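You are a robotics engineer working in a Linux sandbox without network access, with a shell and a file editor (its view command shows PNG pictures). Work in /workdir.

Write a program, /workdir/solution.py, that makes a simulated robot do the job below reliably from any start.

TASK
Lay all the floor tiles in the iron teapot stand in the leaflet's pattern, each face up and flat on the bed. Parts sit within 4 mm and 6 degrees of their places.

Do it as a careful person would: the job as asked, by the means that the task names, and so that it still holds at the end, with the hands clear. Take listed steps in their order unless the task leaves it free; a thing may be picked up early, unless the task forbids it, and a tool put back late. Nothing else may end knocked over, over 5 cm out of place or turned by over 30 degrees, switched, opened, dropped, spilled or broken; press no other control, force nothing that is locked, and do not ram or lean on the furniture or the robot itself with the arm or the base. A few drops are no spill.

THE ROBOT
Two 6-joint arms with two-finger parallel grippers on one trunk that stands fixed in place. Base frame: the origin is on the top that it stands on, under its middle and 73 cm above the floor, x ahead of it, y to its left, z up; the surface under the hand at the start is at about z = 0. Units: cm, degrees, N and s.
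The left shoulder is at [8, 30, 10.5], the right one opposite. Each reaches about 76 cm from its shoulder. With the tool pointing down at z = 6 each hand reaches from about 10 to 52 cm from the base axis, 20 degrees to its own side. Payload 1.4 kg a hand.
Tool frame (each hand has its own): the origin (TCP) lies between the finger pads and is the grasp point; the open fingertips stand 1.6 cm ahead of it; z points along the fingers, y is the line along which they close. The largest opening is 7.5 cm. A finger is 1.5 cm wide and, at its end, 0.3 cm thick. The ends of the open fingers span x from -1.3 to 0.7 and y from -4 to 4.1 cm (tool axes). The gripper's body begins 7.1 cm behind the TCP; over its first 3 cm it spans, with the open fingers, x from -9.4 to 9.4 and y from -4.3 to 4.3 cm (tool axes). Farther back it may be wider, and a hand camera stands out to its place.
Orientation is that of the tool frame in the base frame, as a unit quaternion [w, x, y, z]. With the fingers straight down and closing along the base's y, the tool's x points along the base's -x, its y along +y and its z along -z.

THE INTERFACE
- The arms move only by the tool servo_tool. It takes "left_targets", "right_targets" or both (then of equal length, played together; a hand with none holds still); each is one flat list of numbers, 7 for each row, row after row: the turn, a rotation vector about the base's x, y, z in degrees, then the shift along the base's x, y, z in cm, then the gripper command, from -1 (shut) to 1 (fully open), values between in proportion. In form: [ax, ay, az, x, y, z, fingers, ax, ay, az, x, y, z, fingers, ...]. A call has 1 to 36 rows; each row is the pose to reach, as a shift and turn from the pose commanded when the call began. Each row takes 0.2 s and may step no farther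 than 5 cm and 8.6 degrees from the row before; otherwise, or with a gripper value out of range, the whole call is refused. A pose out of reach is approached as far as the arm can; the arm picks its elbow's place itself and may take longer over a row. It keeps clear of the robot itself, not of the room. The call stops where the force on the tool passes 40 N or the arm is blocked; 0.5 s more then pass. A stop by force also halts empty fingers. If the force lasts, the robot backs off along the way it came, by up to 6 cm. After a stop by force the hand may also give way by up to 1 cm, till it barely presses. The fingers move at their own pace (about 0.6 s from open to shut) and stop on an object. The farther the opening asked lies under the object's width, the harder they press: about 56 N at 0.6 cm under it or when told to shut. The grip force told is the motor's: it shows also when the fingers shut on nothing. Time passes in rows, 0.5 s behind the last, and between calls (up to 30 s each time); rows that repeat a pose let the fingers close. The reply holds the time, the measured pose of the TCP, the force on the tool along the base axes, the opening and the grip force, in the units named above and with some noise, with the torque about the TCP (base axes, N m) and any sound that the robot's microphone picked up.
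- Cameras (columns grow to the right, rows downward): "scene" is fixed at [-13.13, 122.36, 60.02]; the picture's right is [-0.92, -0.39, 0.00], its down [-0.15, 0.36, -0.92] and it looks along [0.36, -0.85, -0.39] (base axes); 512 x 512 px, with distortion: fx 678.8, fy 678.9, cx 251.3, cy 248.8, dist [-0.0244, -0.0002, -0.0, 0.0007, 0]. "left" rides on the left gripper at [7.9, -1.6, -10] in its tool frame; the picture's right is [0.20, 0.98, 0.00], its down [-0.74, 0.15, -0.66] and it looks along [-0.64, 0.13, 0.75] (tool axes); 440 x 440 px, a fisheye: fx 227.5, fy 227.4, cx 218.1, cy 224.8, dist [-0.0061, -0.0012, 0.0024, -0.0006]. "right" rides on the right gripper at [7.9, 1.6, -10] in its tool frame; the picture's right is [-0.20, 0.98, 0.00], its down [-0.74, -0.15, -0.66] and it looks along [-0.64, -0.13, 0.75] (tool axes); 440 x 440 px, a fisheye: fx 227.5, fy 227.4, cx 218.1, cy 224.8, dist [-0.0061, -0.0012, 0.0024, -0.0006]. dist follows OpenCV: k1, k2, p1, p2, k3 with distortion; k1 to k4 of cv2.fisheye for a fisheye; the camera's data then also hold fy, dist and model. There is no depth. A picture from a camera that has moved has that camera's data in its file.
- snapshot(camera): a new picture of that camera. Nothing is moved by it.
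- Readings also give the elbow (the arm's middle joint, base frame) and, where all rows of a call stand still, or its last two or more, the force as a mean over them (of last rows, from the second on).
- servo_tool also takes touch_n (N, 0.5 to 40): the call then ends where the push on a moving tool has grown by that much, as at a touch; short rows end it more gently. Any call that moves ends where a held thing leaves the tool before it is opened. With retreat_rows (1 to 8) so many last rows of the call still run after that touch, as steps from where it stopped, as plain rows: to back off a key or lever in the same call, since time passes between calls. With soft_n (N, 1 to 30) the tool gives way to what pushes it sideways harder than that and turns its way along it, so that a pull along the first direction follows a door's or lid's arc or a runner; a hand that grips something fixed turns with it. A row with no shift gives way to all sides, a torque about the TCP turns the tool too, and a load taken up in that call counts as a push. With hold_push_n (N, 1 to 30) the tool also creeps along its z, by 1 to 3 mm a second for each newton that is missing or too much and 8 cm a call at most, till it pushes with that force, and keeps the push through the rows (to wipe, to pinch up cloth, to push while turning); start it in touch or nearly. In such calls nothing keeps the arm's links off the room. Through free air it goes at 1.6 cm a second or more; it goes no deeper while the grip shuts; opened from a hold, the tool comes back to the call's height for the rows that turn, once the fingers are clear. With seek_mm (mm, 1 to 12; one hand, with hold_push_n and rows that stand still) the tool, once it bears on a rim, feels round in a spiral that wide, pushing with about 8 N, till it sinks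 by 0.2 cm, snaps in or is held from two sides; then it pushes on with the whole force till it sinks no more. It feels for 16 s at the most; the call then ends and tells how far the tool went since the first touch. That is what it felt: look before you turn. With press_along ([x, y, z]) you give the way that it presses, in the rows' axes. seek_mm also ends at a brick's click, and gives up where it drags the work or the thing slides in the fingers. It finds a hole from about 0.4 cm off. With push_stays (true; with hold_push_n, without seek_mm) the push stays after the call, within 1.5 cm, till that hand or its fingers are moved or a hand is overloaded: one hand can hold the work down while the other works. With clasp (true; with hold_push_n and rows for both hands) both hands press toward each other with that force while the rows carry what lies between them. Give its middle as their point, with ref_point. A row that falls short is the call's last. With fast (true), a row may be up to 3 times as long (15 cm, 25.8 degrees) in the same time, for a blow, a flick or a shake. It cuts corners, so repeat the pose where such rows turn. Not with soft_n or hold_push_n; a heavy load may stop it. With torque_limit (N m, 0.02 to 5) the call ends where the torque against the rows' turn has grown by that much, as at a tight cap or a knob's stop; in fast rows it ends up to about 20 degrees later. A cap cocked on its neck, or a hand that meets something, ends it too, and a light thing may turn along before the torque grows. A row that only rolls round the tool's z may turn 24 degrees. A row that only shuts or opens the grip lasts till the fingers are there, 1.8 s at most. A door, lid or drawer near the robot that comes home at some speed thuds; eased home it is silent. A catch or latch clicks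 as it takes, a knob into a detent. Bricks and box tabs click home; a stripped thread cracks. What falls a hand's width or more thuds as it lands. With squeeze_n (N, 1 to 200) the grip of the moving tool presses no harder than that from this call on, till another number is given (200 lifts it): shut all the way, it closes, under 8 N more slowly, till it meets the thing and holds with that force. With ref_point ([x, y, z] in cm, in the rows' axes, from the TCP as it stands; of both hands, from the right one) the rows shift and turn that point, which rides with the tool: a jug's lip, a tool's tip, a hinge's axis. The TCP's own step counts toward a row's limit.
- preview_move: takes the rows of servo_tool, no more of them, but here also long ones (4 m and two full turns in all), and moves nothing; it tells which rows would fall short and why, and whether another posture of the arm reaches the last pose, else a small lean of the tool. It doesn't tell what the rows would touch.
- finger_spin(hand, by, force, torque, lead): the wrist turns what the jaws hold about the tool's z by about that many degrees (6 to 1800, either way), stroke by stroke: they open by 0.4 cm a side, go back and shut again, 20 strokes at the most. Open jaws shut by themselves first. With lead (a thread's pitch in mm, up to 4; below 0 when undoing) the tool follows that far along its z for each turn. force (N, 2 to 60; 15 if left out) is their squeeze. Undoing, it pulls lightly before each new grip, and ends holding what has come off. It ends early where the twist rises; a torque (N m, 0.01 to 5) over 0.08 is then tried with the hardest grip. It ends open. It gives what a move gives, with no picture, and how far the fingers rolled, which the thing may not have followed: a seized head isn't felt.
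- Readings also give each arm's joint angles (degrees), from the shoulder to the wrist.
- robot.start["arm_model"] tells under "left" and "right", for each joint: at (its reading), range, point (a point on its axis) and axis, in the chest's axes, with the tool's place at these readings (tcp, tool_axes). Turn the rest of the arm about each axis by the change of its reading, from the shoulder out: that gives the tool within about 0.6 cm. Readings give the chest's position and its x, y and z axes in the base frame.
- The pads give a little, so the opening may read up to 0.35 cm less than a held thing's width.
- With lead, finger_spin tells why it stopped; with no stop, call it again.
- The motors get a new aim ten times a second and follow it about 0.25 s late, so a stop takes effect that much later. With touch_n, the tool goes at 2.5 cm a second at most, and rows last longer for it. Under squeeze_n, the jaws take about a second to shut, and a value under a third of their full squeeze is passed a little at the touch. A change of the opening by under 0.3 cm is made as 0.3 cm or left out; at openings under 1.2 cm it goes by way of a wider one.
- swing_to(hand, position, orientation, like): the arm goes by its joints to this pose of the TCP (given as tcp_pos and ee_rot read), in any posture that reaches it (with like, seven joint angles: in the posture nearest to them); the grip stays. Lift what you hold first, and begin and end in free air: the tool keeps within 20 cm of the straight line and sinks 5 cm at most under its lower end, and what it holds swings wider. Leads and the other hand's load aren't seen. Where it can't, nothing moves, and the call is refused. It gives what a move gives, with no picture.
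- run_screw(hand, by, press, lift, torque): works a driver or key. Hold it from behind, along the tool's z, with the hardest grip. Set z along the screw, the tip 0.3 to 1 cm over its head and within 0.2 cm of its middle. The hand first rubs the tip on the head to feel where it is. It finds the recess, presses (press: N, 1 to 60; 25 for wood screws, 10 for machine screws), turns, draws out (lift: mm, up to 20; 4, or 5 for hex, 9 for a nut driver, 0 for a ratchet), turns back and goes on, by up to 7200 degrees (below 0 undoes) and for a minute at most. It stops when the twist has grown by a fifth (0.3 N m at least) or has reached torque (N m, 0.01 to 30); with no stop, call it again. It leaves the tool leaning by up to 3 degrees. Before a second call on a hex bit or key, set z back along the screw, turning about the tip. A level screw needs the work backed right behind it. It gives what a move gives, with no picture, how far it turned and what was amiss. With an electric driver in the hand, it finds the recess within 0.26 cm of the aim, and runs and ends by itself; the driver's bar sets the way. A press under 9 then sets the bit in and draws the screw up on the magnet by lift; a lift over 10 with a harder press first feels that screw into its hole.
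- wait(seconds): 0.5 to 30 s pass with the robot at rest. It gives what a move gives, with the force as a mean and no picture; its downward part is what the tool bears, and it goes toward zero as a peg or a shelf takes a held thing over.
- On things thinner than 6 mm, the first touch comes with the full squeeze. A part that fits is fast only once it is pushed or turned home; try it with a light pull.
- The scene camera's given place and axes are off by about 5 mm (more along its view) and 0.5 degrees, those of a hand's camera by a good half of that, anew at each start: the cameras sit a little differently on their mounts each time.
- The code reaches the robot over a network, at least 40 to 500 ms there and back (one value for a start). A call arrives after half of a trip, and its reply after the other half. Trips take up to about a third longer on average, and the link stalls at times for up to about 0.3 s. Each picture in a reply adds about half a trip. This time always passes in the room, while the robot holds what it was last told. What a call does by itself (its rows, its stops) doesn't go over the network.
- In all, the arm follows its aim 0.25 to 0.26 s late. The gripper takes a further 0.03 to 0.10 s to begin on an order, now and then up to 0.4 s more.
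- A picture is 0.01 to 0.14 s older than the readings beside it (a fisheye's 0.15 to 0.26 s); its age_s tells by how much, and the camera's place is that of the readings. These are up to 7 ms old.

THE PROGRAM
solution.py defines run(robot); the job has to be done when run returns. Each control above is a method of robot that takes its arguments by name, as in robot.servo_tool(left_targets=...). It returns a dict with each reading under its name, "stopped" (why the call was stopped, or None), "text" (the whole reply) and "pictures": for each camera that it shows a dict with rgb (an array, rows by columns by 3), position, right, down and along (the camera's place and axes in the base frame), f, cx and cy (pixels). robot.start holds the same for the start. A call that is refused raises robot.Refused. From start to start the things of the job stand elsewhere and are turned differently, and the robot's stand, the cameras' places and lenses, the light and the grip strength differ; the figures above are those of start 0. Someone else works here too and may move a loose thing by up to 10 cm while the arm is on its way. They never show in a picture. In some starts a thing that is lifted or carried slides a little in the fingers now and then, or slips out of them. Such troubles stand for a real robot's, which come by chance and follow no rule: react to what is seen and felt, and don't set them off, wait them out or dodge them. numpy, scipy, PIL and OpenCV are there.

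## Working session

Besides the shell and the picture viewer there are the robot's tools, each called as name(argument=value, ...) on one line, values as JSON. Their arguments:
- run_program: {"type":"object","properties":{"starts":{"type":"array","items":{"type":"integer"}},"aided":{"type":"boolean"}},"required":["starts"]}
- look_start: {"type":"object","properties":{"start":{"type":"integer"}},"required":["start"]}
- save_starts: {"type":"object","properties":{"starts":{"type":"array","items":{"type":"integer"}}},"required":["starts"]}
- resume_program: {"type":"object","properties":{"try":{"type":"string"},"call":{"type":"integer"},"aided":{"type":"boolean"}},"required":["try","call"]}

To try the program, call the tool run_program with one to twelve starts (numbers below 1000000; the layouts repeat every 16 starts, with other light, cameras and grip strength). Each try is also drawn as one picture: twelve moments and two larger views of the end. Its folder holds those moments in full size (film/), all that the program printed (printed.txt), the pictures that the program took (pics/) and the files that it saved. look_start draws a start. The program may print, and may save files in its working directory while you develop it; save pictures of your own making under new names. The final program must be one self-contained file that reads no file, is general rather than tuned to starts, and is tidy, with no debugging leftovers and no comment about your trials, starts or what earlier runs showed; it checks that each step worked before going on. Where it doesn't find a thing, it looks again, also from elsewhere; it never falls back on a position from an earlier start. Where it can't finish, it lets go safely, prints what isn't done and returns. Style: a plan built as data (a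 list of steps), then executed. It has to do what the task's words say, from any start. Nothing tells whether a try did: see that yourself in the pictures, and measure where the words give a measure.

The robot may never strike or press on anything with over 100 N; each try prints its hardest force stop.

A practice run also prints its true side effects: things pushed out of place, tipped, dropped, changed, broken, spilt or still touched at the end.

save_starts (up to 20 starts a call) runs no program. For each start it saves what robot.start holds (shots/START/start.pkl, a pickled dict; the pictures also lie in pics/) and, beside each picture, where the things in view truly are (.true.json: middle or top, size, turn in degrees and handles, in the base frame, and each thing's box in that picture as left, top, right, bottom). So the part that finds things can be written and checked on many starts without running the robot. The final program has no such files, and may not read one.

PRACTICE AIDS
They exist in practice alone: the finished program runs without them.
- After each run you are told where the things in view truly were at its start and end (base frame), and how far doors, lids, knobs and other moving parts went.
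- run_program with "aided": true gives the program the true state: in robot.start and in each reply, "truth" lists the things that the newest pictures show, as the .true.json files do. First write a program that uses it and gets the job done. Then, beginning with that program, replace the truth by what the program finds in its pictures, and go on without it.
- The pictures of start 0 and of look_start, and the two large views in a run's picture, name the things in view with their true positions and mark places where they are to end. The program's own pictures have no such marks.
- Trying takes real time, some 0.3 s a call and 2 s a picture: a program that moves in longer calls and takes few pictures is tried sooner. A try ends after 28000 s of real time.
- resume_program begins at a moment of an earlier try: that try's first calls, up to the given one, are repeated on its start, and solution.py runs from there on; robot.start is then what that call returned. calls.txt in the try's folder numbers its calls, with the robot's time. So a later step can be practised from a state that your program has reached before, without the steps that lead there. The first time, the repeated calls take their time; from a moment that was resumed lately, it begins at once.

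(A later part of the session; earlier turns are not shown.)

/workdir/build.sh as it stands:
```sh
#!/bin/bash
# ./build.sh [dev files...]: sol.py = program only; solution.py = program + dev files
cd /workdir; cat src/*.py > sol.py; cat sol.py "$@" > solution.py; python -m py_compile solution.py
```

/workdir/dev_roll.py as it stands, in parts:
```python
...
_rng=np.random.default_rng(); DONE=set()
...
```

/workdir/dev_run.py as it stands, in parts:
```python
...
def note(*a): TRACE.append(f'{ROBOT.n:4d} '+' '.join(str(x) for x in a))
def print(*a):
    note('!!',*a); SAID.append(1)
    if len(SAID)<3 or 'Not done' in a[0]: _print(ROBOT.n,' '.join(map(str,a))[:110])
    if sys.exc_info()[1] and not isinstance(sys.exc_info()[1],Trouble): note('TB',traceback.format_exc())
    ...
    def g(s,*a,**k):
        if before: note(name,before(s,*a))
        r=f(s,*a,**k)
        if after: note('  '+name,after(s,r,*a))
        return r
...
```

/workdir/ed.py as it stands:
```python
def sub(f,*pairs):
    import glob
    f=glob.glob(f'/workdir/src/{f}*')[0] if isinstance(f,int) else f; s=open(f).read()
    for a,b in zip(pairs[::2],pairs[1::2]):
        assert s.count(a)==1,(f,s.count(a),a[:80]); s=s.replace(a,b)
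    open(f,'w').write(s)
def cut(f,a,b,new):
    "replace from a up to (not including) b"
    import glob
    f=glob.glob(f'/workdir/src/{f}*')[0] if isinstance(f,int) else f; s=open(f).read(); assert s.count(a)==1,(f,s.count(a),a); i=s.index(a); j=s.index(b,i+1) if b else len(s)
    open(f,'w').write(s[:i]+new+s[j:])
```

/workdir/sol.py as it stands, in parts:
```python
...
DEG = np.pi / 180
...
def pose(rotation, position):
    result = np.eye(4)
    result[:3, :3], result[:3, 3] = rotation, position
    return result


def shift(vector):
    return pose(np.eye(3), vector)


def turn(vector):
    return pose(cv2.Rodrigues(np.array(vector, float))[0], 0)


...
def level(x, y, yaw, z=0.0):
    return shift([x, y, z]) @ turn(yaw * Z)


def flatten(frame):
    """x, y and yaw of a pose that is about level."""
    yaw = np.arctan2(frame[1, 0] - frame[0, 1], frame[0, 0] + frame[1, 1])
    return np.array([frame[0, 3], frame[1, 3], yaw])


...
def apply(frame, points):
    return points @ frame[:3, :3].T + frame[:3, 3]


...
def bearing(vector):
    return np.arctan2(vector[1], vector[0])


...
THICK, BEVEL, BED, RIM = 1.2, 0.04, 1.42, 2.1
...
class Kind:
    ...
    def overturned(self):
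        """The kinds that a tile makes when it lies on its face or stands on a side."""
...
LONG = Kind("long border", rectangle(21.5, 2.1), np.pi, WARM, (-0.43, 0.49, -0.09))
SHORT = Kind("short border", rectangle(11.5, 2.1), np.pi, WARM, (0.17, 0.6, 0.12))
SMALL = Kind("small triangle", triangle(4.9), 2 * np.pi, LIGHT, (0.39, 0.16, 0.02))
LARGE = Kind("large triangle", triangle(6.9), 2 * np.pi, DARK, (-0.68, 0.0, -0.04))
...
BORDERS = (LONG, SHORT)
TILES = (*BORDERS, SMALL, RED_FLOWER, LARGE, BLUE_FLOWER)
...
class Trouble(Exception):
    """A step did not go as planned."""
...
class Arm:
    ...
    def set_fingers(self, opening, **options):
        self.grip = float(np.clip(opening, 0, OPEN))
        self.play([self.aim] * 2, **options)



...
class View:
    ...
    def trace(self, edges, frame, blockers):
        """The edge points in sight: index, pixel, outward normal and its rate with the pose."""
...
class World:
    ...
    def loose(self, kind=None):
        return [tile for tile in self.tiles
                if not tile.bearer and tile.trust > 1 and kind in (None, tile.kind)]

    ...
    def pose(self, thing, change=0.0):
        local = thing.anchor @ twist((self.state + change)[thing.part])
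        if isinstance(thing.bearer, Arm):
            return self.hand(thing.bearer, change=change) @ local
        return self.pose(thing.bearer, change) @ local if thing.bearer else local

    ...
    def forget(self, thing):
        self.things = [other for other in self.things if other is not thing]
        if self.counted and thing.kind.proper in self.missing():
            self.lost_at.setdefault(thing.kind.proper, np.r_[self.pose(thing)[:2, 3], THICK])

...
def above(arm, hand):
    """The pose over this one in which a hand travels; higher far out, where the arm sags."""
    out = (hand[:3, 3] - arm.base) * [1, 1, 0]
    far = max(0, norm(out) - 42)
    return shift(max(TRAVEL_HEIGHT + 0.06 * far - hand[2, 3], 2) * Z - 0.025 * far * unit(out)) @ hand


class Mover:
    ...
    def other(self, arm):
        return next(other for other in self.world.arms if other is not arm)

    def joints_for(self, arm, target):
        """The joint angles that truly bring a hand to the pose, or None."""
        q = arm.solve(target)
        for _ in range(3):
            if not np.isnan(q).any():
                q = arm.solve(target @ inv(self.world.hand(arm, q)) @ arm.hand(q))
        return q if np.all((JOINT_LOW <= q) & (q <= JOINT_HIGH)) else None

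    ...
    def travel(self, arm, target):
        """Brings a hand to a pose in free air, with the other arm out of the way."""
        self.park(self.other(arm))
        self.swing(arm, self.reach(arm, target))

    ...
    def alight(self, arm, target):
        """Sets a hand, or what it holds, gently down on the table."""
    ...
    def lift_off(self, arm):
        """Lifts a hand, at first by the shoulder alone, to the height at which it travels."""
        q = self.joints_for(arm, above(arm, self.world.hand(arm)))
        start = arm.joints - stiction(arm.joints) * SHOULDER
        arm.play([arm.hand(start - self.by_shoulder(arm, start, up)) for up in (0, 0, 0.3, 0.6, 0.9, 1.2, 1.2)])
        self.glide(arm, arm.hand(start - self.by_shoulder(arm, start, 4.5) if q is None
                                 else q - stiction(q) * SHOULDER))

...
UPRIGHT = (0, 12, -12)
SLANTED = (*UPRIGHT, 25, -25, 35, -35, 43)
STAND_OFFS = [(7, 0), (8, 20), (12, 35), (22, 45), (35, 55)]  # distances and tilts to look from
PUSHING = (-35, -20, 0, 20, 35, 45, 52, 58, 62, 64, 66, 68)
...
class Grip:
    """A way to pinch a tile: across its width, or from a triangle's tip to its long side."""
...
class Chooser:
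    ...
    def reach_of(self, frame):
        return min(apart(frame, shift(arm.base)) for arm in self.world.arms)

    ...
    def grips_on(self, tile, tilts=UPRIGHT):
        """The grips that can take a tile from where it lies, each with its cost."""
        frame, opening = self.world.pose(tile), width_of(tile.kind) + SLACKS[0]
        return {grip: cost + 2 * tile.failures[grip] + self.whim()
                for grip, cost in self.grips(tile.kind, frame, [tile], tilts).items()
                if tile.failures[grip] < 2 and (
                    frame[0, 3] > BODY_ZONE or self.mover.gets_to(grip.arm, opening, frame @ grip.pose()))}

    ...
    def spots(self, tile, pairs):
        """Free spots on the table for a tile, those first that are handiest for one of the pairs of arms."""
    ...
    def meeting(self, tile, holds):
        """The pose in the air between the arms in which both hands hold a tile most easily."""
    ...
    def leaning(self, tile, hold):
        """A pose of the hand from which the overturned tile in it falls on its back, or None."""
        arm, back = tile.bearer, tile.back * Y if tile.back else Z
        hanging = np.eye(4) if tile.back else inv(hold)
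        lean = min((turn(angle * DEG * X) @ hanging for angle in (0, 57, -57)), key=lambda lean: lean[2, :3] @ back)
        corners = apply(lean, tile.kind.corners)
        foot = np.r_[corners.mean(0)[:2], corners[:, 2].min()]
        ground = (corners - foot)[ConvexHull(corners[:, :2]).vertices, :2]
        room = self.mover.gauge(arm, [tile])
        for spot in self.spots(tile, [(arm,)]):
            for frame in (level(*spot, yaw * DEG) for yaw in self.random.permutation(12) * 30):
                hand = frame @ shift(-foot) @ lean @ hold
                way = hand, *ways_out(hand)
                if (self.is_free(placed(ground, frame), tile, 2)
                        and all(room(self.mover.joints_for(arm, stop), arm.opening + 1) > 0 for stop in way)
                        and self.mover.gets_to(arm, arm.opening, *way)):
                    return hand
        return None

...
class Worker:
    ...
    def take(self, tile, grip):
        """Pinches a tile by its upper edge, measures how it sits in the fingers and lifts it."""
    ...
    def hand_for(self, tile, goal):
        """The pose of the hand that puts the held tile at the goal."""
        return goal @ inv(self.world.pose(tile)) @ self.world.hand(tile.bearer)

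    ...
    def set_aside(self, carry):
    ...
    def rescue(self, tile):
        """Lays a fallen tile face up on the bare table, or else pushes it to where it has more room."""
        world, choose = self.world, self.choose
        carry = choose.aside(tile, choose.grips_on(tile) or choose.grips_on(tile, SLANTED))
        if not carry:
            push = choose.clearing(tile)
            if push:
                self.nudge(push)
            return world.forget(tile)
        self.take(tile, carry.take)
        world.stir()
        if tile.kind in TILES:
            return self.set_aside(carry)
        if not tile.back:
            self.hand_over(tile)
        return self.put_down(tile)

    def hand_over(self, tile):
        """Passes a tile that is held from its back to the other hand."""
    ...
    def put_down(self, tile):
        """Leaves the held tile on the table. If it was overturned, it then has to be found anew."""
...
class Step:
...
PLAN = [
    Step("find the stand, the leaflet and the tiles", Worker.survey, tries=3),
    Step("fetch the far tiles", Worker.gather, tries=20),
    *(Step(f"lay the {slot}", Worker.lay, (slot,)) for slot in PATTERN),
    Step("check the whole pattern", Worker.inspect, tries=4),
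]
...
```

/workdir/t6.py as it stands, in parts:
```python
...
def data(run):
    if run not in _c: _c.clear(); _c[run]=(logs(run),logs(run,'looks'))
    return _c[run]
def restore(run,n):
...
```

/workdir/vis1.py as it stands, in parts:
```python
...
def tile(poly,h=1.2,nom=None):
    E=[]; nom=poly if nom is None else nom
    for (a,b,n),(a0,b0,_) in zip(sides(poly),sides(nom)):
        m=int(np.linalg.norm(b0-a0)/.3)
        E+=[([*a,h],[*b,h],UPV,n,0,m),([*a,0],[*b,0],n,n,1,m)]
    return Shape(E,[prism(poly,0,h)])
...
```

```bash
cd /workdir && python - <<'E'
from ed import *
sub(80,'''        if tile.kind in TILES:
            return self.set_aside(carry)''','''        if tile.kind in TILES or carry.take.tilt not in UPRIGHT:
            return self.set_aside(carry)''')
sub(70,'for angle in (0, 57, -57))','for angle in LEANS)','''STAND_OFFS =''','''LEANS = (0, 57, -57)
STAND_OFFS =''','''        for spot in self.spots(tile, [(arm,)]):
''','''        for spot in self.spots(tile, [(arm,)]) if lean[2, :3] @ back < -0.5 else ():
''')
E
cat > dev_film.py <<'E'
_sh=second_hold
def by_faces(kind,first):
    return _sh(kind,first) if len(kind.outline)==3 else level(0,0,flatten(first)[2])@level(-2.2,0,np.pi,THICK/2)@turn(SIDE*90*DEG*X)@shift(0.2*Z)
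@once
def one(s,kind,edge):
    global second_hold,LEANS,SIDE
    w=s.world; t=min(w.loose(kind),key=lambda t:abs(s.choose.reach_of(w.pose(t))-29)+max(0,19-w.pose(t)[0,3])); g=s.choose.grips_on(t)
    if not g: return note('no grip')
    s.take(t,min(g,key=g.get)); t.kind=next(kind.overturned()); SIDE=-t.bearer.side
    try:
        if edge: second_hold=by_faces
        s.hand_over(t)
    finally: second_hold=_sh
    if edge:
        a=t.bearer; hold=s.hand_for(t,np.eye(4)); h=s.choose.leaning(t,hold)
        c=[level(*h[:2,3],bearing(h[:3,0]))@turn(x*DEG*Y) for x in ((0,) if kind in BORDERS else (38,-38))]
        h=max(c,key=lambda h:apply(h@inv(hold),t.kind.corners)[:,2].min()); h=shift(-apply(h@inv(hold),t.kind.corners)[:,2].min()*Z)@h
        s.mover.travel(a,above(a,h)); s.mover.alight(a,h); w.forget(t); a.set_fingers(a.opening+.6); s.mover.lift_off(a)
    else: s.put_down(t)
    raise Trouble('OVERTURNED')
J=[(SMALL,0),(SMALL,1),(LARGE,1),(SHORT,1),(LONG,1)]
PLAN[1:]=[Step('o',one,J[i],5) for i in _rng.permutation(5)]
E
./build.sh dev_log.py dev_run.py dev_roll.py dev_film.py; cat > a35.py <<'E'
from t6 import *
run='026_start101'; n=min(data(run)[1]); k,w,v=restore(run,n)
for a,S in product(w.arms,(1,-1)):
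    t=w.loose(SHORT)[0]; g=Grip(a,0,0,THICK); holds={a:g.pose(),k.mover.other(a):level(-2.2,0,np.pi,THICK/2)@turn(S*90*DEG*X)@shift(0.2*Z)}
    m=k.choose.meeting(t,holds); print(a.side,S,[None if q is None else (q/DEG).astype(int) for q in [k.mover.joints_for(x,m@holds[x]) for x in holds]])
E
python a35.py
```

```text
1 1 [array([ 84, -19, 124,  35, 118, -83]), array([39,  1, 96, 54, 50, 12])]
1 -1 [array([ 39,  -3, 102,  51,  46,  12]), array([ 87, -15, 122,  36, 124, -81])]
-1 1 [array([ 38,  -3, 102,  53,  49,  11]), array([ 88, -15, 122,  33, 120, -80])]
-1 -1 [array([ 84, -19, 124,  37, 122, -85]), array([40,  1, 96, 51, 46, 13])]
```

run_program(starts=[111,96,101])

```text
start 111: the program ran to its end; ended at 797 s after 339 calls; force stops 0; side effects: none; picture: runs/027_start111/film.png
truly, at the start (base frame, cm): iron teapot stand middle [32.5, 5.0, 1.1], turned -90.0 degrees; long border tile middle [44.8, 10.3, 0.6], turned -82.0 degrees; long border tile middle [11.0, 0.7, 0.6], turned -112.0 degrees; short border tile middle [37.0, 32.3, 0.6], turned 105.0 degrees; short border tile middle [28.0, -15.2, 0.6], turned -11.0 degrees; small triangle tile middle [25.2, 26.2, 0.6], turned -126.0 degrees; small triangle tile middle [20.8, -4.4, 0.6], turned -132.0 degrees; small triangle tile middle [21.5, 11.7, 0.6], turned -20.0 degrees; large triangle tile middle [55.0, 25.4, 0.6], turned -147.0 degrees; large triangle tile middle [40.7, -25.5, 0.6], turned -37.0 degrees; large triangle tile middle [13.7, -18.3, 0.6], turned 34.0 degrees; flower tile middle [43.8, 47.7, 0.6], turned -8.0 degrees; flower tile middle [25.3, -22.9, 0.6], turned -138.0 degrees; flower tile middle [55.1, 35.6, 0.6], turned 125.0 degrees; tile leaflet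 middle [63.8, -3.5, 13.3], turned -89.0 degrees
truly, at the end (base frame, cm): iron teapot stand middle [32.5, 5.0, 1.1], turned -90.0 degrees; long border tile middle [44.8, 10.3, 0.6], turned -82.0 degrees; long border tile middle [11.0, 0.7, 0.6], turned -112.0 degrees; short border tile middle [37.0, 32.3, 0.6], turned 105.0 degrees; short border tile middle [28.0, -15.2, 0.6], turned -11.0 degrees; small triangle tile middle [12.7, 16.5, 0.6], turned 76.0 degrees; small triangle tile middle [19.2, 2.3, 1.2], turned -29.0 degrees; small triangle tile middle [21.5, 11.7, 0.6], turned -20.0 degrees; large triangle tile middle [55.0, 25.4, 0.6], turned -147.0 degrees; large triangle tile middle [40.7, -25.5, 0.6], turned -37.0 degrees; large triangle tile middle [13.7, -18.3, 0.6], turned 34.0 degrees; flower tile middle [43.8, 47.7, 0.6], turned -8.0 degrees; flower tile middle [25.3, -22.9, 0.6], turned -138.0 degrees; flower tile middle [55.1, 35.6, 0.6], turned 125.0 degrees
101 o: OVERTURNED
228 o: OVERTURNED
336 Not done: o; o; o; o
real 964 cpu 281

start 96: the program ran to its end; ended at 589 s after 247 calls; force stops 0; side effects: none; picture: runs/027_start96/film.png
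truly, at the start (base frame, cm): iron teapot stand middle [32.5, 5.0, 1.1], turned -90.0 degrees; long border tile middle [47.0, 3.3, 0.6], turned -95.0 degrees; long border tile middle [22.8, 4.3, 0.6], turned 91.0 degrees; short border tile middle [42.1, 31.9, 0.6], turned 90.0 degrees; short border tile middle [15.3, -22.4, 0.6], turned -167.0 degrees; small triangle tile middle [34.4, 34.1, 0.6], turned -115.0 degrees; small triangle tile middle [37.7, 45.8, 0.6], turned -105.0 degrees; small triangle tile middle [46.8, -23.1, 0.6], turned -51.0 degrees; small triangle tile middle [30.0, -33.7, 0.6], turned 24.0 degrees; large triangle tile middle [48.4, 37.7, 0.6], turned 133.0 degrees; large triangle tile middle [20.6, 42.1, 0.6], turned 152.0 degrees; large triangle tile middle [45.4, -14.9, 0.6], turned 143.0 degrees; large triangle tile middle [33.2, -23.1, 0.6], turned 99.0 degrees; flower tile middle [13.1, 8.7, 0.6], turned -108.0 degrees; flower tile middle [14.0, -6.2, 0.6], turned -127.0 degrees; flower tile middle [46.4, 49.3, 0.6], turned -11.0 degrees
truly, at the end (base frame, cm): iron teapot stand middle [32.5, 5.0, 1.1], turned -90.0 degrees; long border tile middle [47.0, 3.3, 0.6], turned -95.0 degrees; long border tile middle [22.8, 4.3, 0.6], turned 91.0 degrees; short border tile middle [42.1, 31.9, 0.6], turned 90.0 degrees; short border tile middle [15.3, -22.4, 0.6], turned -167.0 degrees; small triangle tile middle [30.3, 27.0, 0.6], turned 75.0 degrees; small triangle tile middle [37.7, 45.8, 0.6], turned -105.0 degrees; small triangle tile middle [46.8, -23.1, 0.6], turned -51.0 degrees; small triangle tile middle [30.0, -33.3, 0.6], turned 25.0 degrees; large triangle tile middle [48.4, 37.7, 0.6], turned 133.0 degrees; large triangle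 tile middle [20.6, 42.1, 0.6], turned 152.0 degrees; large triangle tile middle [45.4, -14.9, 0.6], turned 143.0 degrees; large triangle tile middle [33.2, -23.1, 0.6], turned 99.0 degrees; flower tile middle [13.1, 8.7, 0.6], turned -108.0 degrees; flower tile middle [14.0, -6.2, 0.6], turned -127.0 degrees; flower tile middle [46.4, 49.3, 0.6], turned -11.0 degrees
87 o: a pose is out of the right arm's reach
193 o: the fingers missed a small triangle on its edge
245 Not done: o; o; o; o; o
real 766 cpu 235

start 101: the program ran to its end; ended at 2081 s after 962 calls; force stops 0; side effects: none; picture: runs/027_start101/film.png
truly, at the start (base frame, cm): iron teapot stand middle [28.9, -34.5, 1.1], turned -88.0 degrees; long border tile middle [42.6, -39.0, 0.6], turned -70.0 degrees; long border tile middle [18.2, -25.3, 0.6], turned -92.0 degrees; short border tile middle [10.9, -4.2, 0.6], turned 69.0 degrees; short border tile middle [45.5, -72.2, 0.6], turned 91.0 degrees; small triangle tile middle [9.2, -15.5, 0.6], turned -132.0 degrees; small triangle tile middle [23.1, -57.6, 0.6], turned 104.0 degrees; small triangle tile middle [55.5, -65.3, 0.6], turned 104.0 degrees; large triangle tile middle [35.9, -10.9, 0.6], turned 129.0 degrees; large triangle tile middle [43.8, 0.1, 0.6], turned 7.0 degrees; large triangle tile middle [44.7, -54.3, 0.6], turned 14.0 degrees; large triangle tile middle [22.1, -69.8, 0.6], turned -107.0 degrees; flower tile middle [50.1, -6.8, 0.6], turned 92.0 degrees; flower tile middle [10.2, -45.8, 0.6], turned -79.0 degrees; flower tile middle [30.5, 3.4, 0.6], turned -60.0 degrees; tile leaflet middle [63.3, -33.2, 13.3], turned -89.0 degrees
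truly, at the end (base frame, cm): iron teapot stand middle [28.9, -34.5, 1.1], turned -88.0 degrees; long border tile middle [14.9, 2.4, 0.6], turned 88.0 degrees; long border tile middle [18.2, -25.3, 0.6], turned -92.0 degrees; short border tile middle [22.5, 12.0, 0.6], turned 119.0 degrees; short border tile middle [45.5, -72.2, 0.6], turned 91.0 degrees; small triangle tile middle [9.2, -15.5, 0.6], turned -132.0 degrees; small triangle tile middle [23.0, -1.1, 0.6], turned 98.0 degrees; small triangle tile middle [19.7, -6.7, 0.6], turned 14.0 degrees; small triangle tile middle [55.5, -65.3, 0.6], turned 104.0 degrees; large triangle tile middle [18.2, -1.5, 0.6], turned -90.0 degrees; large triangle tile middle [44.7, -54.3, 0.6], turned 14.0 degrees; large triangle tile middle [22.1, -69.8, 0.6], turned -107.0 degrees; flower tile middle [10.2, -45.8, 0.6], turned -79.0 degrees; flower tile middle [30.5, 3.4, 0.6], turned -60.0 degrees
98 o: OVERTURNED
203 o: a pose is out of the left arm's reach
real 2114 cpu 406
```

```bash
cd /workdir && cat > ht.sh <<'E'
for r in "$@"; do echo; echo == $r; grep "TEST\|!!\|enter\|hand_over\|leaning\|rescue\|TB\|open " runs/$r/trace.txt | sed 's/ q \[.*//; s/\[.*\]//; s/ triangle//; s/ border//;s/on its //' | cut -c1-90 | tr -s ' ' | awk '/TEST/{printf "\n"} {printf "%s |", $0}'; done
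E
bash ht.sh 027_start111 027_start96 027_start101; grep -h "take [a-z]" runs/027_start96/trace.txt | head -3;  grep -h "take [a-z]" runs/027_start101/trace.txt | head -4
```

```text
== 027_start111

 57 TEST one small 0 | 71 take open 2.31 | 86 hand_over 1.12 | 89 leaning  | 101 !! o: OVERTURNED | 124 enter small face z -0.1 tilt 5 | 126 rescue small face  | 139 take open 2.31 | 151 hand_over 1.16 | 154 leaning  |
 188 TEST one small 1 | 199 take open 2.31 | 212 hand_over 1.12 | 215 leaning  | 228 !! o: OVERTURNED | 251 enter small edge z -0.9 tilt 15 back 1 0.090 0.117 | 253 rescue small edge  | 257 !! o: a small edge isn't to be seen where it lay | 277 enter small edge z -0.7 tilt 15 back -1 0.095 0.083 | 279 rescue small edge  | 283 !! o: a small edge isn't to be seen where it lay | 303 enter small edge z -0.8 tilt 15 back 1 0.074 0.110 | 305 rescue small edge  | 309 !! o: a small edge isn't to be seen where it lay | 331 rescue small edge  | 336 !! o: no room for the fingers at a small edge | 336 !! Not done: o; o; o; o |
== 027_start96

 57 TEST one small 1 | 68 take open 2.31 | 82 hand_over 1.16 | 85 leaning  | 87 !! o: a pose is out of the right arm's reach | 96 leaning  | 125 enter small face z -0.3 tilt 3 | 127 rescue small face  | 138 take open 2.31 | 150 hand_over 1.16 | 153 leaning  | 182 enter small edge z 0.3 tilt 6 back -1 0.034 0.030 | 184 rescue small edge  | 193 !! o: the fingers missed a small edge | 203 rescue small edge  | 212 !! o: the fingers missed a small edge | 221 rescue small edge  | 231 !! o: the fingers missed a small edge | 240 rescue small edge  | 245 !! o: a small edge isn't to be seen where it lay | 245 !! Not done: o; o; o; o; o |
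== 027_start101

 51 TEST one short 1 | 68 take open 2.05 | 83 hand_over 1.15 | 86 leaning  | 98 !! o: OVERTURNED | 123 enter short edge z -0.0 tilt 1 back 1 0.044 0.244 | 125 rescue short edge  | 137 take open 1.15 | 140 leaning  |
 173 TEST one small 1 | 185 take open 2.3 | 198 hand_over 1.15 | 201 leaning  | 203 !! o: a pose is out of the left arm's reach | 212 leaning  | 240 enter small face z -0.3 tilt 5 | 242 rescue small face  | 253 take open 2.34 | 267 hand_over 1.15 | 270 leaning  |
 304 TEST one long 1 | 316 take open 2.08 | 332 hand_over 1.18 | 335 leaning  | 348 !! o: OVERTURNED | 371 enter long edge z -0.0 tilt 1 back 1 0.012 0.104 | 373 rescue long edge  | 393 take open 1.18 | 393 leaning None | 408 rescue long edge  | 424 take open 1.18 | 424 leaning None | 440 rescue long edge  | 456 take open 1.18 | 456 leaning None | 472 rescue long edge  | 488 take open 1.18 | 488 leaning None | 503 rescue long edge  | 519 take open 1.18 | 519 leaning None | 535 rescue long edge  | 551 take open 1.18 | 551 leaning None | 564 !! o: a fallen tile can't be picked up | 571 rescue long edge  | 587 take open 1.18 | 587 leaning None | 603 rescue long edge  | 619 take open 1.18 | 619 leaning None | 635 rescue long edge  | 653 take open 1.18 | 653 leaning None | 668 rescue long edge  | 679 take open 1.18 | 682 leaning  | 684 !! o: the right arm stopped: stopped in row 7 (right hand): the held thing left the t | 721 enter long face z 2.0 tilt 12 | 723 rescue long face  | 735 take open 2.08 | 752 hand_over 2.08 | 755 leaning  |
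 785 TEST one large 1 | 797 take open 3.36 | 805 !! o: the right arm stopped: stopped in row 7 (right hand): the held thing left the t |
 831 TEST one small 0 | 844 take open 2.3 | 859 hand_over 1.15 | 862 leaning  | 874 !! o: OVERTURNED | 898 enter small face z -0.0 tilt 4 | 900 rescue small face  | 911 take open 2.3 | 923 hand_over 1.15 | 926 leaning  |  57 take small triangle [  33.18   34.55 -113.28] left 180 0
 127 take small triangle on its face [ 29.6  -28.35 107.5 ] right 0 0
 184 take small triangle on its edge [ 31.14 -33.48 -15.43] right 0 0
  57 take short border [11.   -3.91 69.98] right 0 0
 125 take short border on its edge [ 19.94   8.04 179.99] left 180 0
 173 take small triangle [ 23.97 -57.06 104.39] right 180 0
 242 take small triangle on its face [27.21 12.78 77.55] left 180 0
```

```bash
cd /workdir && cat a28.py; grep -n "^ *\(1[6-8][0-9]\) " runs/027_start96/trace.txt | cut -c1-150;  grep "^ *251 " runs/027_start111/trace.txt | cut -c1-150
```

```text
from sk2 import *
ims=[]
for a in sys.argv[1:]:
    r,pre,n=a.split(':'); n=int(n); run=r.replace('/','_start'); kind=[q for q in TILES if q.name.startswith(pre)][0]
    l=[l for l in open(f'runs/{run}/trace.txt') if ' search_near [' in l and int(l.split()[0])<n][-1]; p=np.array(l.split('[')[1].strip()[:-1].split(),float)
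    ns=[m for m in data(run)[1] if int(l.split()[0])<m<=n]
    k,w,V=views_of(run,ns); w.things=[t for t in w.things if t.kind.proper is not kind or t.bearer or apart(w.pose(t),shift(p))>9]
    c=len(w.things); sol.seek(w,kind,V,p); t=w.things[-1]; F=w.pose(t) if len(w.things)>c else shift(p); s=Seeker(w,t,V)
    print(r,len(w.things)>c and t.kind.name,F[:3,3],round(tilt_of(F)/DEG),t.back,t.back and np.array([s.unlike_back(F,1),s.unlike_back(F,-1)]))
    for v in V:
        q=v.pixels(apply(F,np.array([[0,1.5*t.back,0.]])))[0]; cv2.circle(v.rgb,tuple(map(int,q)),2,(255,0,0),-1); ims.append(pic(w,v,F,t.kind))
sheet(ims,'v/a.png',5,1)
28: 161   sink ['[ 11.01  -0.88   0.74 147.01 124.51] lag [-0.24  1.4  -0.38  0.07  0.09 -0.54]']
29: 165 search_near [ 29.63 -27.76   1.2 ]
30: 182   best_pose small triangle merit 0.00 [ 30.48 -33.52  25.57] z -0.02 tilt 1
31: 182   best_pose small triangle on its face merit 0.00 [ 28.88 -33.06  68.34] z -0.37 tilt 43
32: 182   best_pose small triangle on its edge merit 0.00 [ 31.16 -34.7   27.27] z -0.75 tilt 23
33: 182   best_pose small triangle on its edge merit 0.73 [ 31.14 -33.48 -15.43] z 0.30 tilt 6
34: 182   enter small triangle on its edge [ 31.14 -33.48 -15.43] z 0.3 tilt 6 back -1 0.034 0.030
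35: 184 rescue small triangle on its edge [ 31.14 -33.48 -15.43]
36: 184 take small triangle on its edge [ 31.14 -33.48 -15.43] right 0 0
 251   best_pose small triangle merit 0.43 [ 18.83   1.99 171.85] z 0.06 tilt 40
 251   best_pose small triangle on its face merit 0.00 [ 20.89   2.56 -19.42] z 0.03 tilt 41
 251   best_pose small triangle on its edge merit 0.64 [ 19.92   2.43 148.8 ] z -0.35 tilt 19
 251   best_pose small triangle on its edge merit 0.80 [ 19.38   2.79 146.59] z -0.93 tilt 15
 251   enter small triangle on its edge [ 19.38   2.79 146.59] z -0.9 tilt 15 back 1 0.090 0.117
```

```bash
cd /workdir && sed -n 41,118p src/50_world.py; sed -n 151,345p src/50_world.py
```

```text
    def __init__(self, robot, arms):
        self.robot, self.arms = robot, arms
        self.lenses = {arm: Lens(robot.start["pictures"][arm.name]) for arm in arms}
        self.parts = {arm: np.arange(36) + 36 * n for n, arm in enumerate(arms)}
        self.last_joints = {arm: arm.joints for arm in arms}
        self.start_afresh()

    def start_afresh(self):
        self.state, self.spread = np.tile(ARM_USUAL, 2), np.diag(np.tile(ARM_DOUBT, 2) ** 2)
        self.things, self.leaflet, self.belief, self.counted = [], None, 1.0, False
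        self.lost_at = {}  # where a tile of each missing kind was last known to be

    @property
    def stand(self):
        stands = [thing for thing in self.things if thing.kind is STAND]
        return max(stands, key=lambda thing: thing.trust, default=None)

    @property
    def tiles(self):
        return [thing for thing in self.things if thing.kind is not STAND]

    @property
    def laid(self):
        return [tile for tile in self.tiles if isinstance(tile.bearer, Thing)]

    @property
    def fallen(self):
        """The loose tiles that don't lie face up on the table, the highest first."""
        tiles = sorted(self.loose(), key=lambda tile: -self.pose(tile)[2, 3])
        return [tile for tile in tiles
                if tile.kind not in TILES or not tile.kind.lies_flat(self.pose(tile), 0)]

    def held(self, arm):
        return next((tile for tile in self.tiles if tile.bearer is arm), None)

    def loose(self, kind=None):
        return [tile for tile in self.tiles
                if not tile.bearer and tile.trust > 1 and kind in (None, tile.kind)]

    def missing(self):
        return NEEDED - Counter(tile.kind.proper for tile in self.tiles if tile.trust > 1)

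    def is_doubtful(self, tile):
        surplus = sum(other.kind is tile.kind for other in self.tiles) > NEEDED[tile.kind]
        return tile in self.things and (tile.trust < 3 or (surplus and not tile.bearer))

    def goal(self, tile, place):
        """The pose of a tile at a place in the stand."""
        return tile.kind.turned_like(self.pose(self.stand) @ place, self.pose(tile))

    def tile_in(self, slot):
        return next((tile for tile in self.laid if tile.kind is slot.kind
                     and apart(self.pose(tile), self.goal(tile, slot.pose)) < 1.8), None)

    def lies_right(self, slot, distance, degrees):
        tile = self.tile_in(slot)
        return tile and is_near(self.pose(tile), self.goal(tile, slot.pose), distance, degrees)

    def hand(self, arm, q=None, drive=0.0, change=0.0):
        """The true pose of a hand: as it stands, or at the joint angles q."""
        if q is None:
            q, drive = arm.joints, arm.drive()
        _, base, offset, sag, backlash, wobble = (self.state + change)[self.parts[arm]].reshape(6, 6)
        true = q + offset + sag * loads(q) - backlash * drive + wobble
        return shift(arm.base) @ twist(base) @ shift(-arm.base) @ arm.hand(true)

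    def mount(self, arm, change=0.0):
        return arm.mount @ twist((self.state + change)[self.parts[arm][:6]])

    def camera(self, view, change=0.0):
        return self.hand(view.arm, view.joints, view.drive, change) @ self.mount(view.arm, change)

    def pose(self, thing, change=0.0):
        local = thing.anchor @ twist((self.state + change)[thing.part])
        if isinstance(thing.bearer, Arm):
            return self.hand(thing.bearer, change=change) @ local
        return self.pose(thing.bearer, change) @ local if thing.bearer else local

    def rates(self, predict, parts, frame):
        """How a predicted pose, seen from the frame, changes with the filter's numbers."""
        index, rates = np.unique(np.concatenate(parts)), np.zeros((6, len(self.state)))

        def moved(part):
            return untwist(inv(frame) @ predict(np.bincount(index, part, len(self.state))))
        rates[:, index] = slope(moved, len(index))
        return rates

    def spread_of(self, rates):
        return rates @ self.spread @ rates.T + np.diag(MODEL_DOUBT ** 2)

    def weigh(self, seen, predicted, spread):
        """The step that a sighting asks for and the certainty that it adds; None if it can't be."""
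        miss = untwist(inv(seen.pose) @ predicted)
        curvature, pull = self.belief * seen.curvature, self.belief * seen.pull
        gain = inv(np.eye(6) + curvature @ spread)
        step = gain @ (pull - curvature @ miss)
        left = miss + spread @ step
        surprise = step @ spread @ step + left @ curvature @ left - 2 * pull @ left
        return (step, gain @ curvature) if surprise < 30 else None

    def update(self, rates, step, certainty):
        reach = self.spread @ rates.T
        self.state += reach @ step
        self.spread -= reach @ certainty @ reach.T
        self.spread = (self.spread + self.spread.T) / 2

    def blockers(self, view, thing, place=None):
        """The solids that may hide part of a thing, posed before the camera."""
        found, place = [], self.pose(thing) if place is None else place
        for other in self.things:
            frame = self.pose(other)
            if other is not thing and (other.bearer is view.arm or apart(frame, place)
                                       < thing.kind.radius + other.kind.radius + 4):
                solids = RIM_SOLIDS if other.kind is STAND else [other.kind.solid]
                margin = 0.2 if other.bearer is view.arm else -0.02
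                found += [(inv(view.camera) @ frame, solid, margin) for solid in solids]
        return found

    def sight(self, view, thing, start=None):
        """Tries to make out a thing in a picture, where it is thought to be or at start."""
        def predict(change):
            return inv(self.camera(view, change)) @ self.pose(thing, change)
        kind, blockers, predicted = thing.kind, self.blockers(view, thing), predict(0.0)
        parts = [self.parts[view.arm], thing.part, getattr(thing.bearer, "part", thing.part)]
        rates = self.rates(predict, parts, predicted if start is None else start)
        spread, distance, found = self.spread_of(rates), norm(predicted[:3, 3]), []
        if start is not None:
            guess = view.narrowed(kind.edges, start, spread + np.diag(LYING ** 2))
            guess, moves = guess + np.diag(doubts(0.04 * kind.outline.max(), 0, 0, 2) ** 2), MOVES[:1]
        elif thing.bearer or view.doubt(kind.edges, predicted, spread) < max(5, 150 / distance):
            guess, moves = spread, MOVES if self.counted and distance < CLOSE_UP else MOVES[:1]
            if kind is STAND and self.laid:  # the tiles' edges could be taken for the rim's
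                moves = moves[:1]
        else:
            return False
        play = IN_FINGERS if thing.bearer is view.arm else doubts(1, 0, 0, 45 / kind.radius)
        for move, handicap in moves:
            more = rates[:, thing.part] * (move * play) ** 2 @ rates[:, thing.part].T
            seen = view.fit(kind.edges, predicted if start is None else start, guess + more, blockers,
                            kind.inset, faintest=1 if thing.bearer or kind is STAND else 4)
            lesson = seen and self.weigh(seen, predicted, spread + more)
            if lesson:
                found.append((seen.support - handicap, move, seen, lesson))
                if seen.support > 0.9:
                    break
        if not found:
            return False
        _, move, seen, lesson = max(found, key=lambda fit: fit[0])
        if move:
            needed = 0.85
        elif start is not None:
            needed = 0.72 if thing.trust else 0.8
        else:
            needed = self.support_needed(view, thing, seen)
        if seen.support < needed or not self.looks_like(view, thing, seen, blockers):
            return False
        self.loosen(thing, move * play)
        self.update(rates, *lesson)
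        thing.seen_in, thing.trust, view.camera = view, thing.trust + 1, self.camera(view)
        thing.support, thing.nearest = seen.support, min(thing.nearest, distance)
        return True

    def support_needed(self, view, thing, seen):
        """The share of a thing's edges that has to show where they were expected."""
        if thing.kind is STAND or thing in self.laid + self.fallen:
            return min(0.6 + 0.04 * seen.doubt, 0.72)
        in_shade = apart(self.mount(view.arm) @ seen.pose, np.eye(4)) < 1.5 and view.opening < 5.3
        return 0.45 if thing.bearer else 0.56 + 0.02 * thing.kind.radius if in_shade else 0.85

    def looks_like(self, view, thing, seen, blockers):
        """Whether what lies within the fitted edges has the thing's colour."""
        kind, top = thing.kind, apply(seen.pose, thing.kind.top)
        pixels = view.lens.project(top[view.shows(top, blockers)])
        ends = apply(seen.pose, np.array([-X, X]) * (kind.outline.max() - 0.3) + THICK * Z)
        pale = view.shows(ends, blockers) & (sample(view.tone, view.lens.project(ends))[:, 1] < 0.1)
        if not pixels.size or (kind in BORDERS and isinstance(thing.bearer, Thing) and pale.any()):
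            return False
        unclear = norm(seen.pose[:3, 3]) < 17 or np.median(sample(view.rgb, pixels).max(1)) > 248
        if kind is STAND or (thing.trust and unclear):  # in the hand's shade, or overexposed
            return True
        tone = sample(view.tone, pixels).mean(0)
        misses = {other: norm((tone - other.tone) * [1, 1.3, 3]) for other in (kind, STAND, *TILES)}
        if not thing.trust:
            right = view.coloured(kind) if self.counted else np.uint8(view.colours == kind.colour)
            if sample(right, pixels).mean() < 0.65:
                return False
        return misses[kind] < min(misses.values()) + 0.12

    def picture(self, arm):
        return View(arm, self.lenses[arm], self.robot.snapshot(camera=arm.name)["pictures"][arm.name]["rgb"])

    def look(self, arm):
        view = self.picture(arm)
        self.study(view)
        return view

    def learn(self, views):
        """Learns the arms' errors and the things' places from the first pictures."""
        self.start_afresh()
        for view in views[1::3]:
            self.find_fingers(view)
        self.belief = 0.05
        for arm in self.arms:
            self.calibrate([view for view in views if view.arm is arm])
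        for view in views:
            self.study(view)
        if not self.stand:
            raise Trouble("the stand isn't to be seen")
        self.find_leaflet(views)
        self.belief, self.things = 1.0, [self.stand]
        for view in views:
            self.study(view)

    def calibrate(self, views):
        """Studies an arm's pictures in several orders, as a false find at the outset misleads."""
        before, outcomes = (self.state, self.spread), []
        for first in (2, 3, 5, 9):
            self.state, self.spread, self.things = *map(np.copy, before), []
            for view in views[first:] + views[:first] + views[first:first + 1]:
                self.study(view)
            sightings = sum(thing.trust for thing in self.things if thing.trust > 2)
            outcomes.append((sightings, self.state, self.spread))
        _, self.state, self.spread = max(outcomes, key=lambda outcome: outcome[0])
        self.things = []

    def study(self, view):
        """Updates the known things from a picture, adds new ones and forgets those that are gone."""
        arm, wobble = view.arm, self.parts[view.arm][-6:]
        kept = 0.9 * np.exp(-norm(view.joints - self.last_joints[arm]) / (25 * DEG))
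        self.last_joints[arm] = view.joints
        self.state[wobble] *= kept
        self.spread[wobble] *= kept
        self.spread[:, wobble] *= kept
        self.spread[wobble, wobble] += (1 - kept ** 2) * WOBBLE ** 2
        view.place(self.camera(view), self.mount(arm), self.leaflet)
        for thing in sorted(self.things, key=lambda thing: (
                thing.bearer is not arm, thing.kind is not STAND, apart(self.pose(thing), view.camera))):
            if self.top_colours(view, thing).size > 0.15 * len(thing.kind.top):
                self.sight(view, thing)
        self.discover(view)
        for thing in self.things:
            if thing.seen_in is not view and not thing.bearer:
                colours, whole = self.top_colours(view, thing), len(thing.kind.top)
                if thing.kind is not STAND and (colours == TABLE).sum() > 0.7 * whole:
                    close = apart(self.pose(thing), view.camera) < CLOSE_UP
                    thing.trust = 0 if close else thing.trust - 1
                thing.trust -= thing.trust < 3 and len(colours) == whole
                if thing.trust <= 0:
                    self.forget(thing)

    def top_colours(self, view, thing):
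        """The colours that a picture shows where a thing's top should be in sight."""
        top = apply(inv(view.camera) @ self.pose(thing), thing.kind.top)
        shown = view.shows(top)
        if shown.any():
            shown = view.shows(top, self.blockers(view, thing) if thing.kind is not STAND else ())
        return sample(view.colours, view.lens.project(top))[shown]

    def shows_tile(self, view, tile):
        """Whether a picture shows a tile's edges, or at least its colour, where it is thought to lie."""
        colours = self.top_colours(view, tile)
        return tile.seen_in is view or (colours == tile.kind.colour).sum() > 0.95 * max(colours.size, 20)

    def unexplained(self, view, tiles):
        """The part of a picture that shows none of these tiles."""
        rest = view.clear.copy()
        for tile, z in product(tiles, np.linspace(-THICK, 0, 4)):
            border = view.pixels(apply(self.pose(tile), tile.kind.border + z * Z))
            cv2.fillPoly(rest, [np.rint(border).astype(np.int32)], 0)
        return cv2.erode(rest, np.ones((3, 3)))

    def discover(self, view):
        """Looks for a thing on the table in each patch of colour that no known thing explains."""
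```

```bash
cd /workdir && sed -n 345,400p src/50_world.py; cat sk2.py | head -30; python a28.py 027/96:small:182 027/111:small:251 027/111:small:124 027/101:small:240
```

```text
        """Looks for a thing on the table in each patch of colour that no known thing explains."""
        for kind in (STAND, *TILES):
            if not self.wants(view, kind):
                continue
            rest = self.unexplained(view, [tile for tile in self.tiles
                                           if tile.seen_in is view or tile.bearer is view.arm])
            for patch in view.patches(kind, rest, 0.1 if kind is STAND else 0.35):
                fringe = ndimage.maximum_filter(patch, 13) & ~patch & (view.clear > 0)
                if (view.colours[fringe] == TABLE).sum() > 0.2 * fringe.sum():
                    others = (view.colours != TABLE) * 1.3 - 1 if kind is STAND else -1
                    self.adopt(view, kind, view.match(kind, np.where(patch, 1, others) * rest, 0.0))

    def shows_stand(self, view):
        return self.stand and (self.stand.seen_in is view or sum(tile.seen_in is view for tile in self.laid) > 1)

    def wants(self, view, kind):
        """Whether a thing of this kind may be somewhere in a picture where none is known."""
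        if kind is STAND:
            return not self.shows_stand(view)
        return not self.counted or kind in self.missing() or any(
            tile.kind is kind and not tile.bearer and tile.seen_in is not view
            and apart(self.pose(tile), view.camera) < 1.5 * CLOSE_UP
            and self.top_colours(view, tile).size for tile in self.tiles)

    def adopt(self, view, kind, frame):
        """Takes a find for a known thing that lies near it, or else for a new one."""
        start = inv(view.camera) @ frame
        rings = apply(start, np.array([kind.ring, kind.ring + kind.height * Z]))
        around = sample(view.colours, view.lens.project(rings))[:, view.shows(rings[0])]
        bare = (around == TABLE).any(0)
        if (bare.sum() < max(0.35 * len(kind.ring), 0.55 * len(bare))
                or self.on_handle(frame) or self.off_limits(frame, view)):
            return
        for thing in sorted(self.things, key=lambda thing: apart(self.pose(thing), frame)):
            if thing.kind is kind and thing.seen_in is not view and apart(self.pose(thing), frame) < 6:
                if self.sight(view, thing, inv(view.camera) @ kind.turned_like(frame, self.pose(thing))):
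                    return
        rivals = [other for other in self.things if not other.bearer
                  and gap(self.outline(other), placed(kind.outline, frame)) < -0.6]
        if any(other.seen_in is view or norm(start[:3, 3]) > max(other.nearest, CLOSE_UP)
               or (other.kind is STAND and other.trust > 2) for other in rivals if kind is not STAND):
            return
        if any(other.seen_in is view and other.kind is STAND for other in rivals):
            return
        thing = self.new_thing(kind)
        known = next((other for other in rivals if other.kind is kind), None)
        self.put(thing, kind.turned_like(frame, self.pose(known)) if known else frame, LYING)
        before, self.things = self.things, [other for other in self.things if other not in rivals]
        if not self.sight(view, thing, inv(view.camera) @ self.pose(thing)):
            self.things = before
        elif known:  # it has been moved, along with what it bears
            known.part, known.anchor, known.seen_in = thing.part, thing.anchor, view
            known.nearest = thing.nearest
            self.things.append(known)
        else:
            self.things.append(thing)
# all logged seeks of a run: sk2.py 019/64 [max]
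from sk import *
import re
def cases(run):
    T=open(f'runs/{run}/trace.txt').read().split('\n'); seen=set()
    for i,l in enumerate(T):
        if ' search_near' in l and 'best_pose' in T[i+1]:
            n=int(l.split()[0]); p=np.array(l.split('[')[1][:-1].split(),float); res=T[i+1].split('best_pose ')[1]; kind=[k for k in TILES if res.startswith(k.name)][0]
            if 'none' in res:
                if kind in seen: continue
                seen.add(kind)
            yield [m for m in data(run)[1] if n<m<=int(T[i+1].split()[0])],p,kind,res[len(kind.name):]
if __name__=='__main__':
  for a in sys.argv[1:]:
    r,*only=a.split(':'); run=r.replace('/','_start'); last=None
    for ns,p,kind,res in cases(run):
        if only and str(ns[0]) not in only or res[:5]==last: continue
        last=res[:5]; names=[t[0] for t in data(run)[1][ns[0]]['things']]
        k,w,V=views_of(run,ns); w.things=[t for t in w.things if t.kind is not kind or t.bearer or t.trust>6]; out=[]; t0=time.time()
        for way in (kind,*kind.overturned()): out.append(Seeker(w,w.new_thing(way),V).best_pose(p))
        b=int(np.argmax([o[0] for o in out])); F=out[b][1]
        print(r[4:],ns[0],kind.name[:5],' '.join('%.2f'%o[0] for o in out),'>',b,*F[:3,3].round(1),'t%.0f'%(tilt_of(F)/DEG),'| was',re.sub(r'(\.\d)\d|[\[\]]|ilt ',r'\1',' '.join(res.split())),flush=True)
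  print(time.time()-t0)
027/96 small triangle [ 30.48 -33.53   0.  ] 0 0 0
027/111 small triangle on its edge [19.38  2.8  -0.94] 15 1 [0.09 0.12]
027/111 small triangle on its face [19.59 -2.54  0.  ] 0 0 0
027/101 small triangle on its face [27.18 12.77 -0.29] 4 0 0
```

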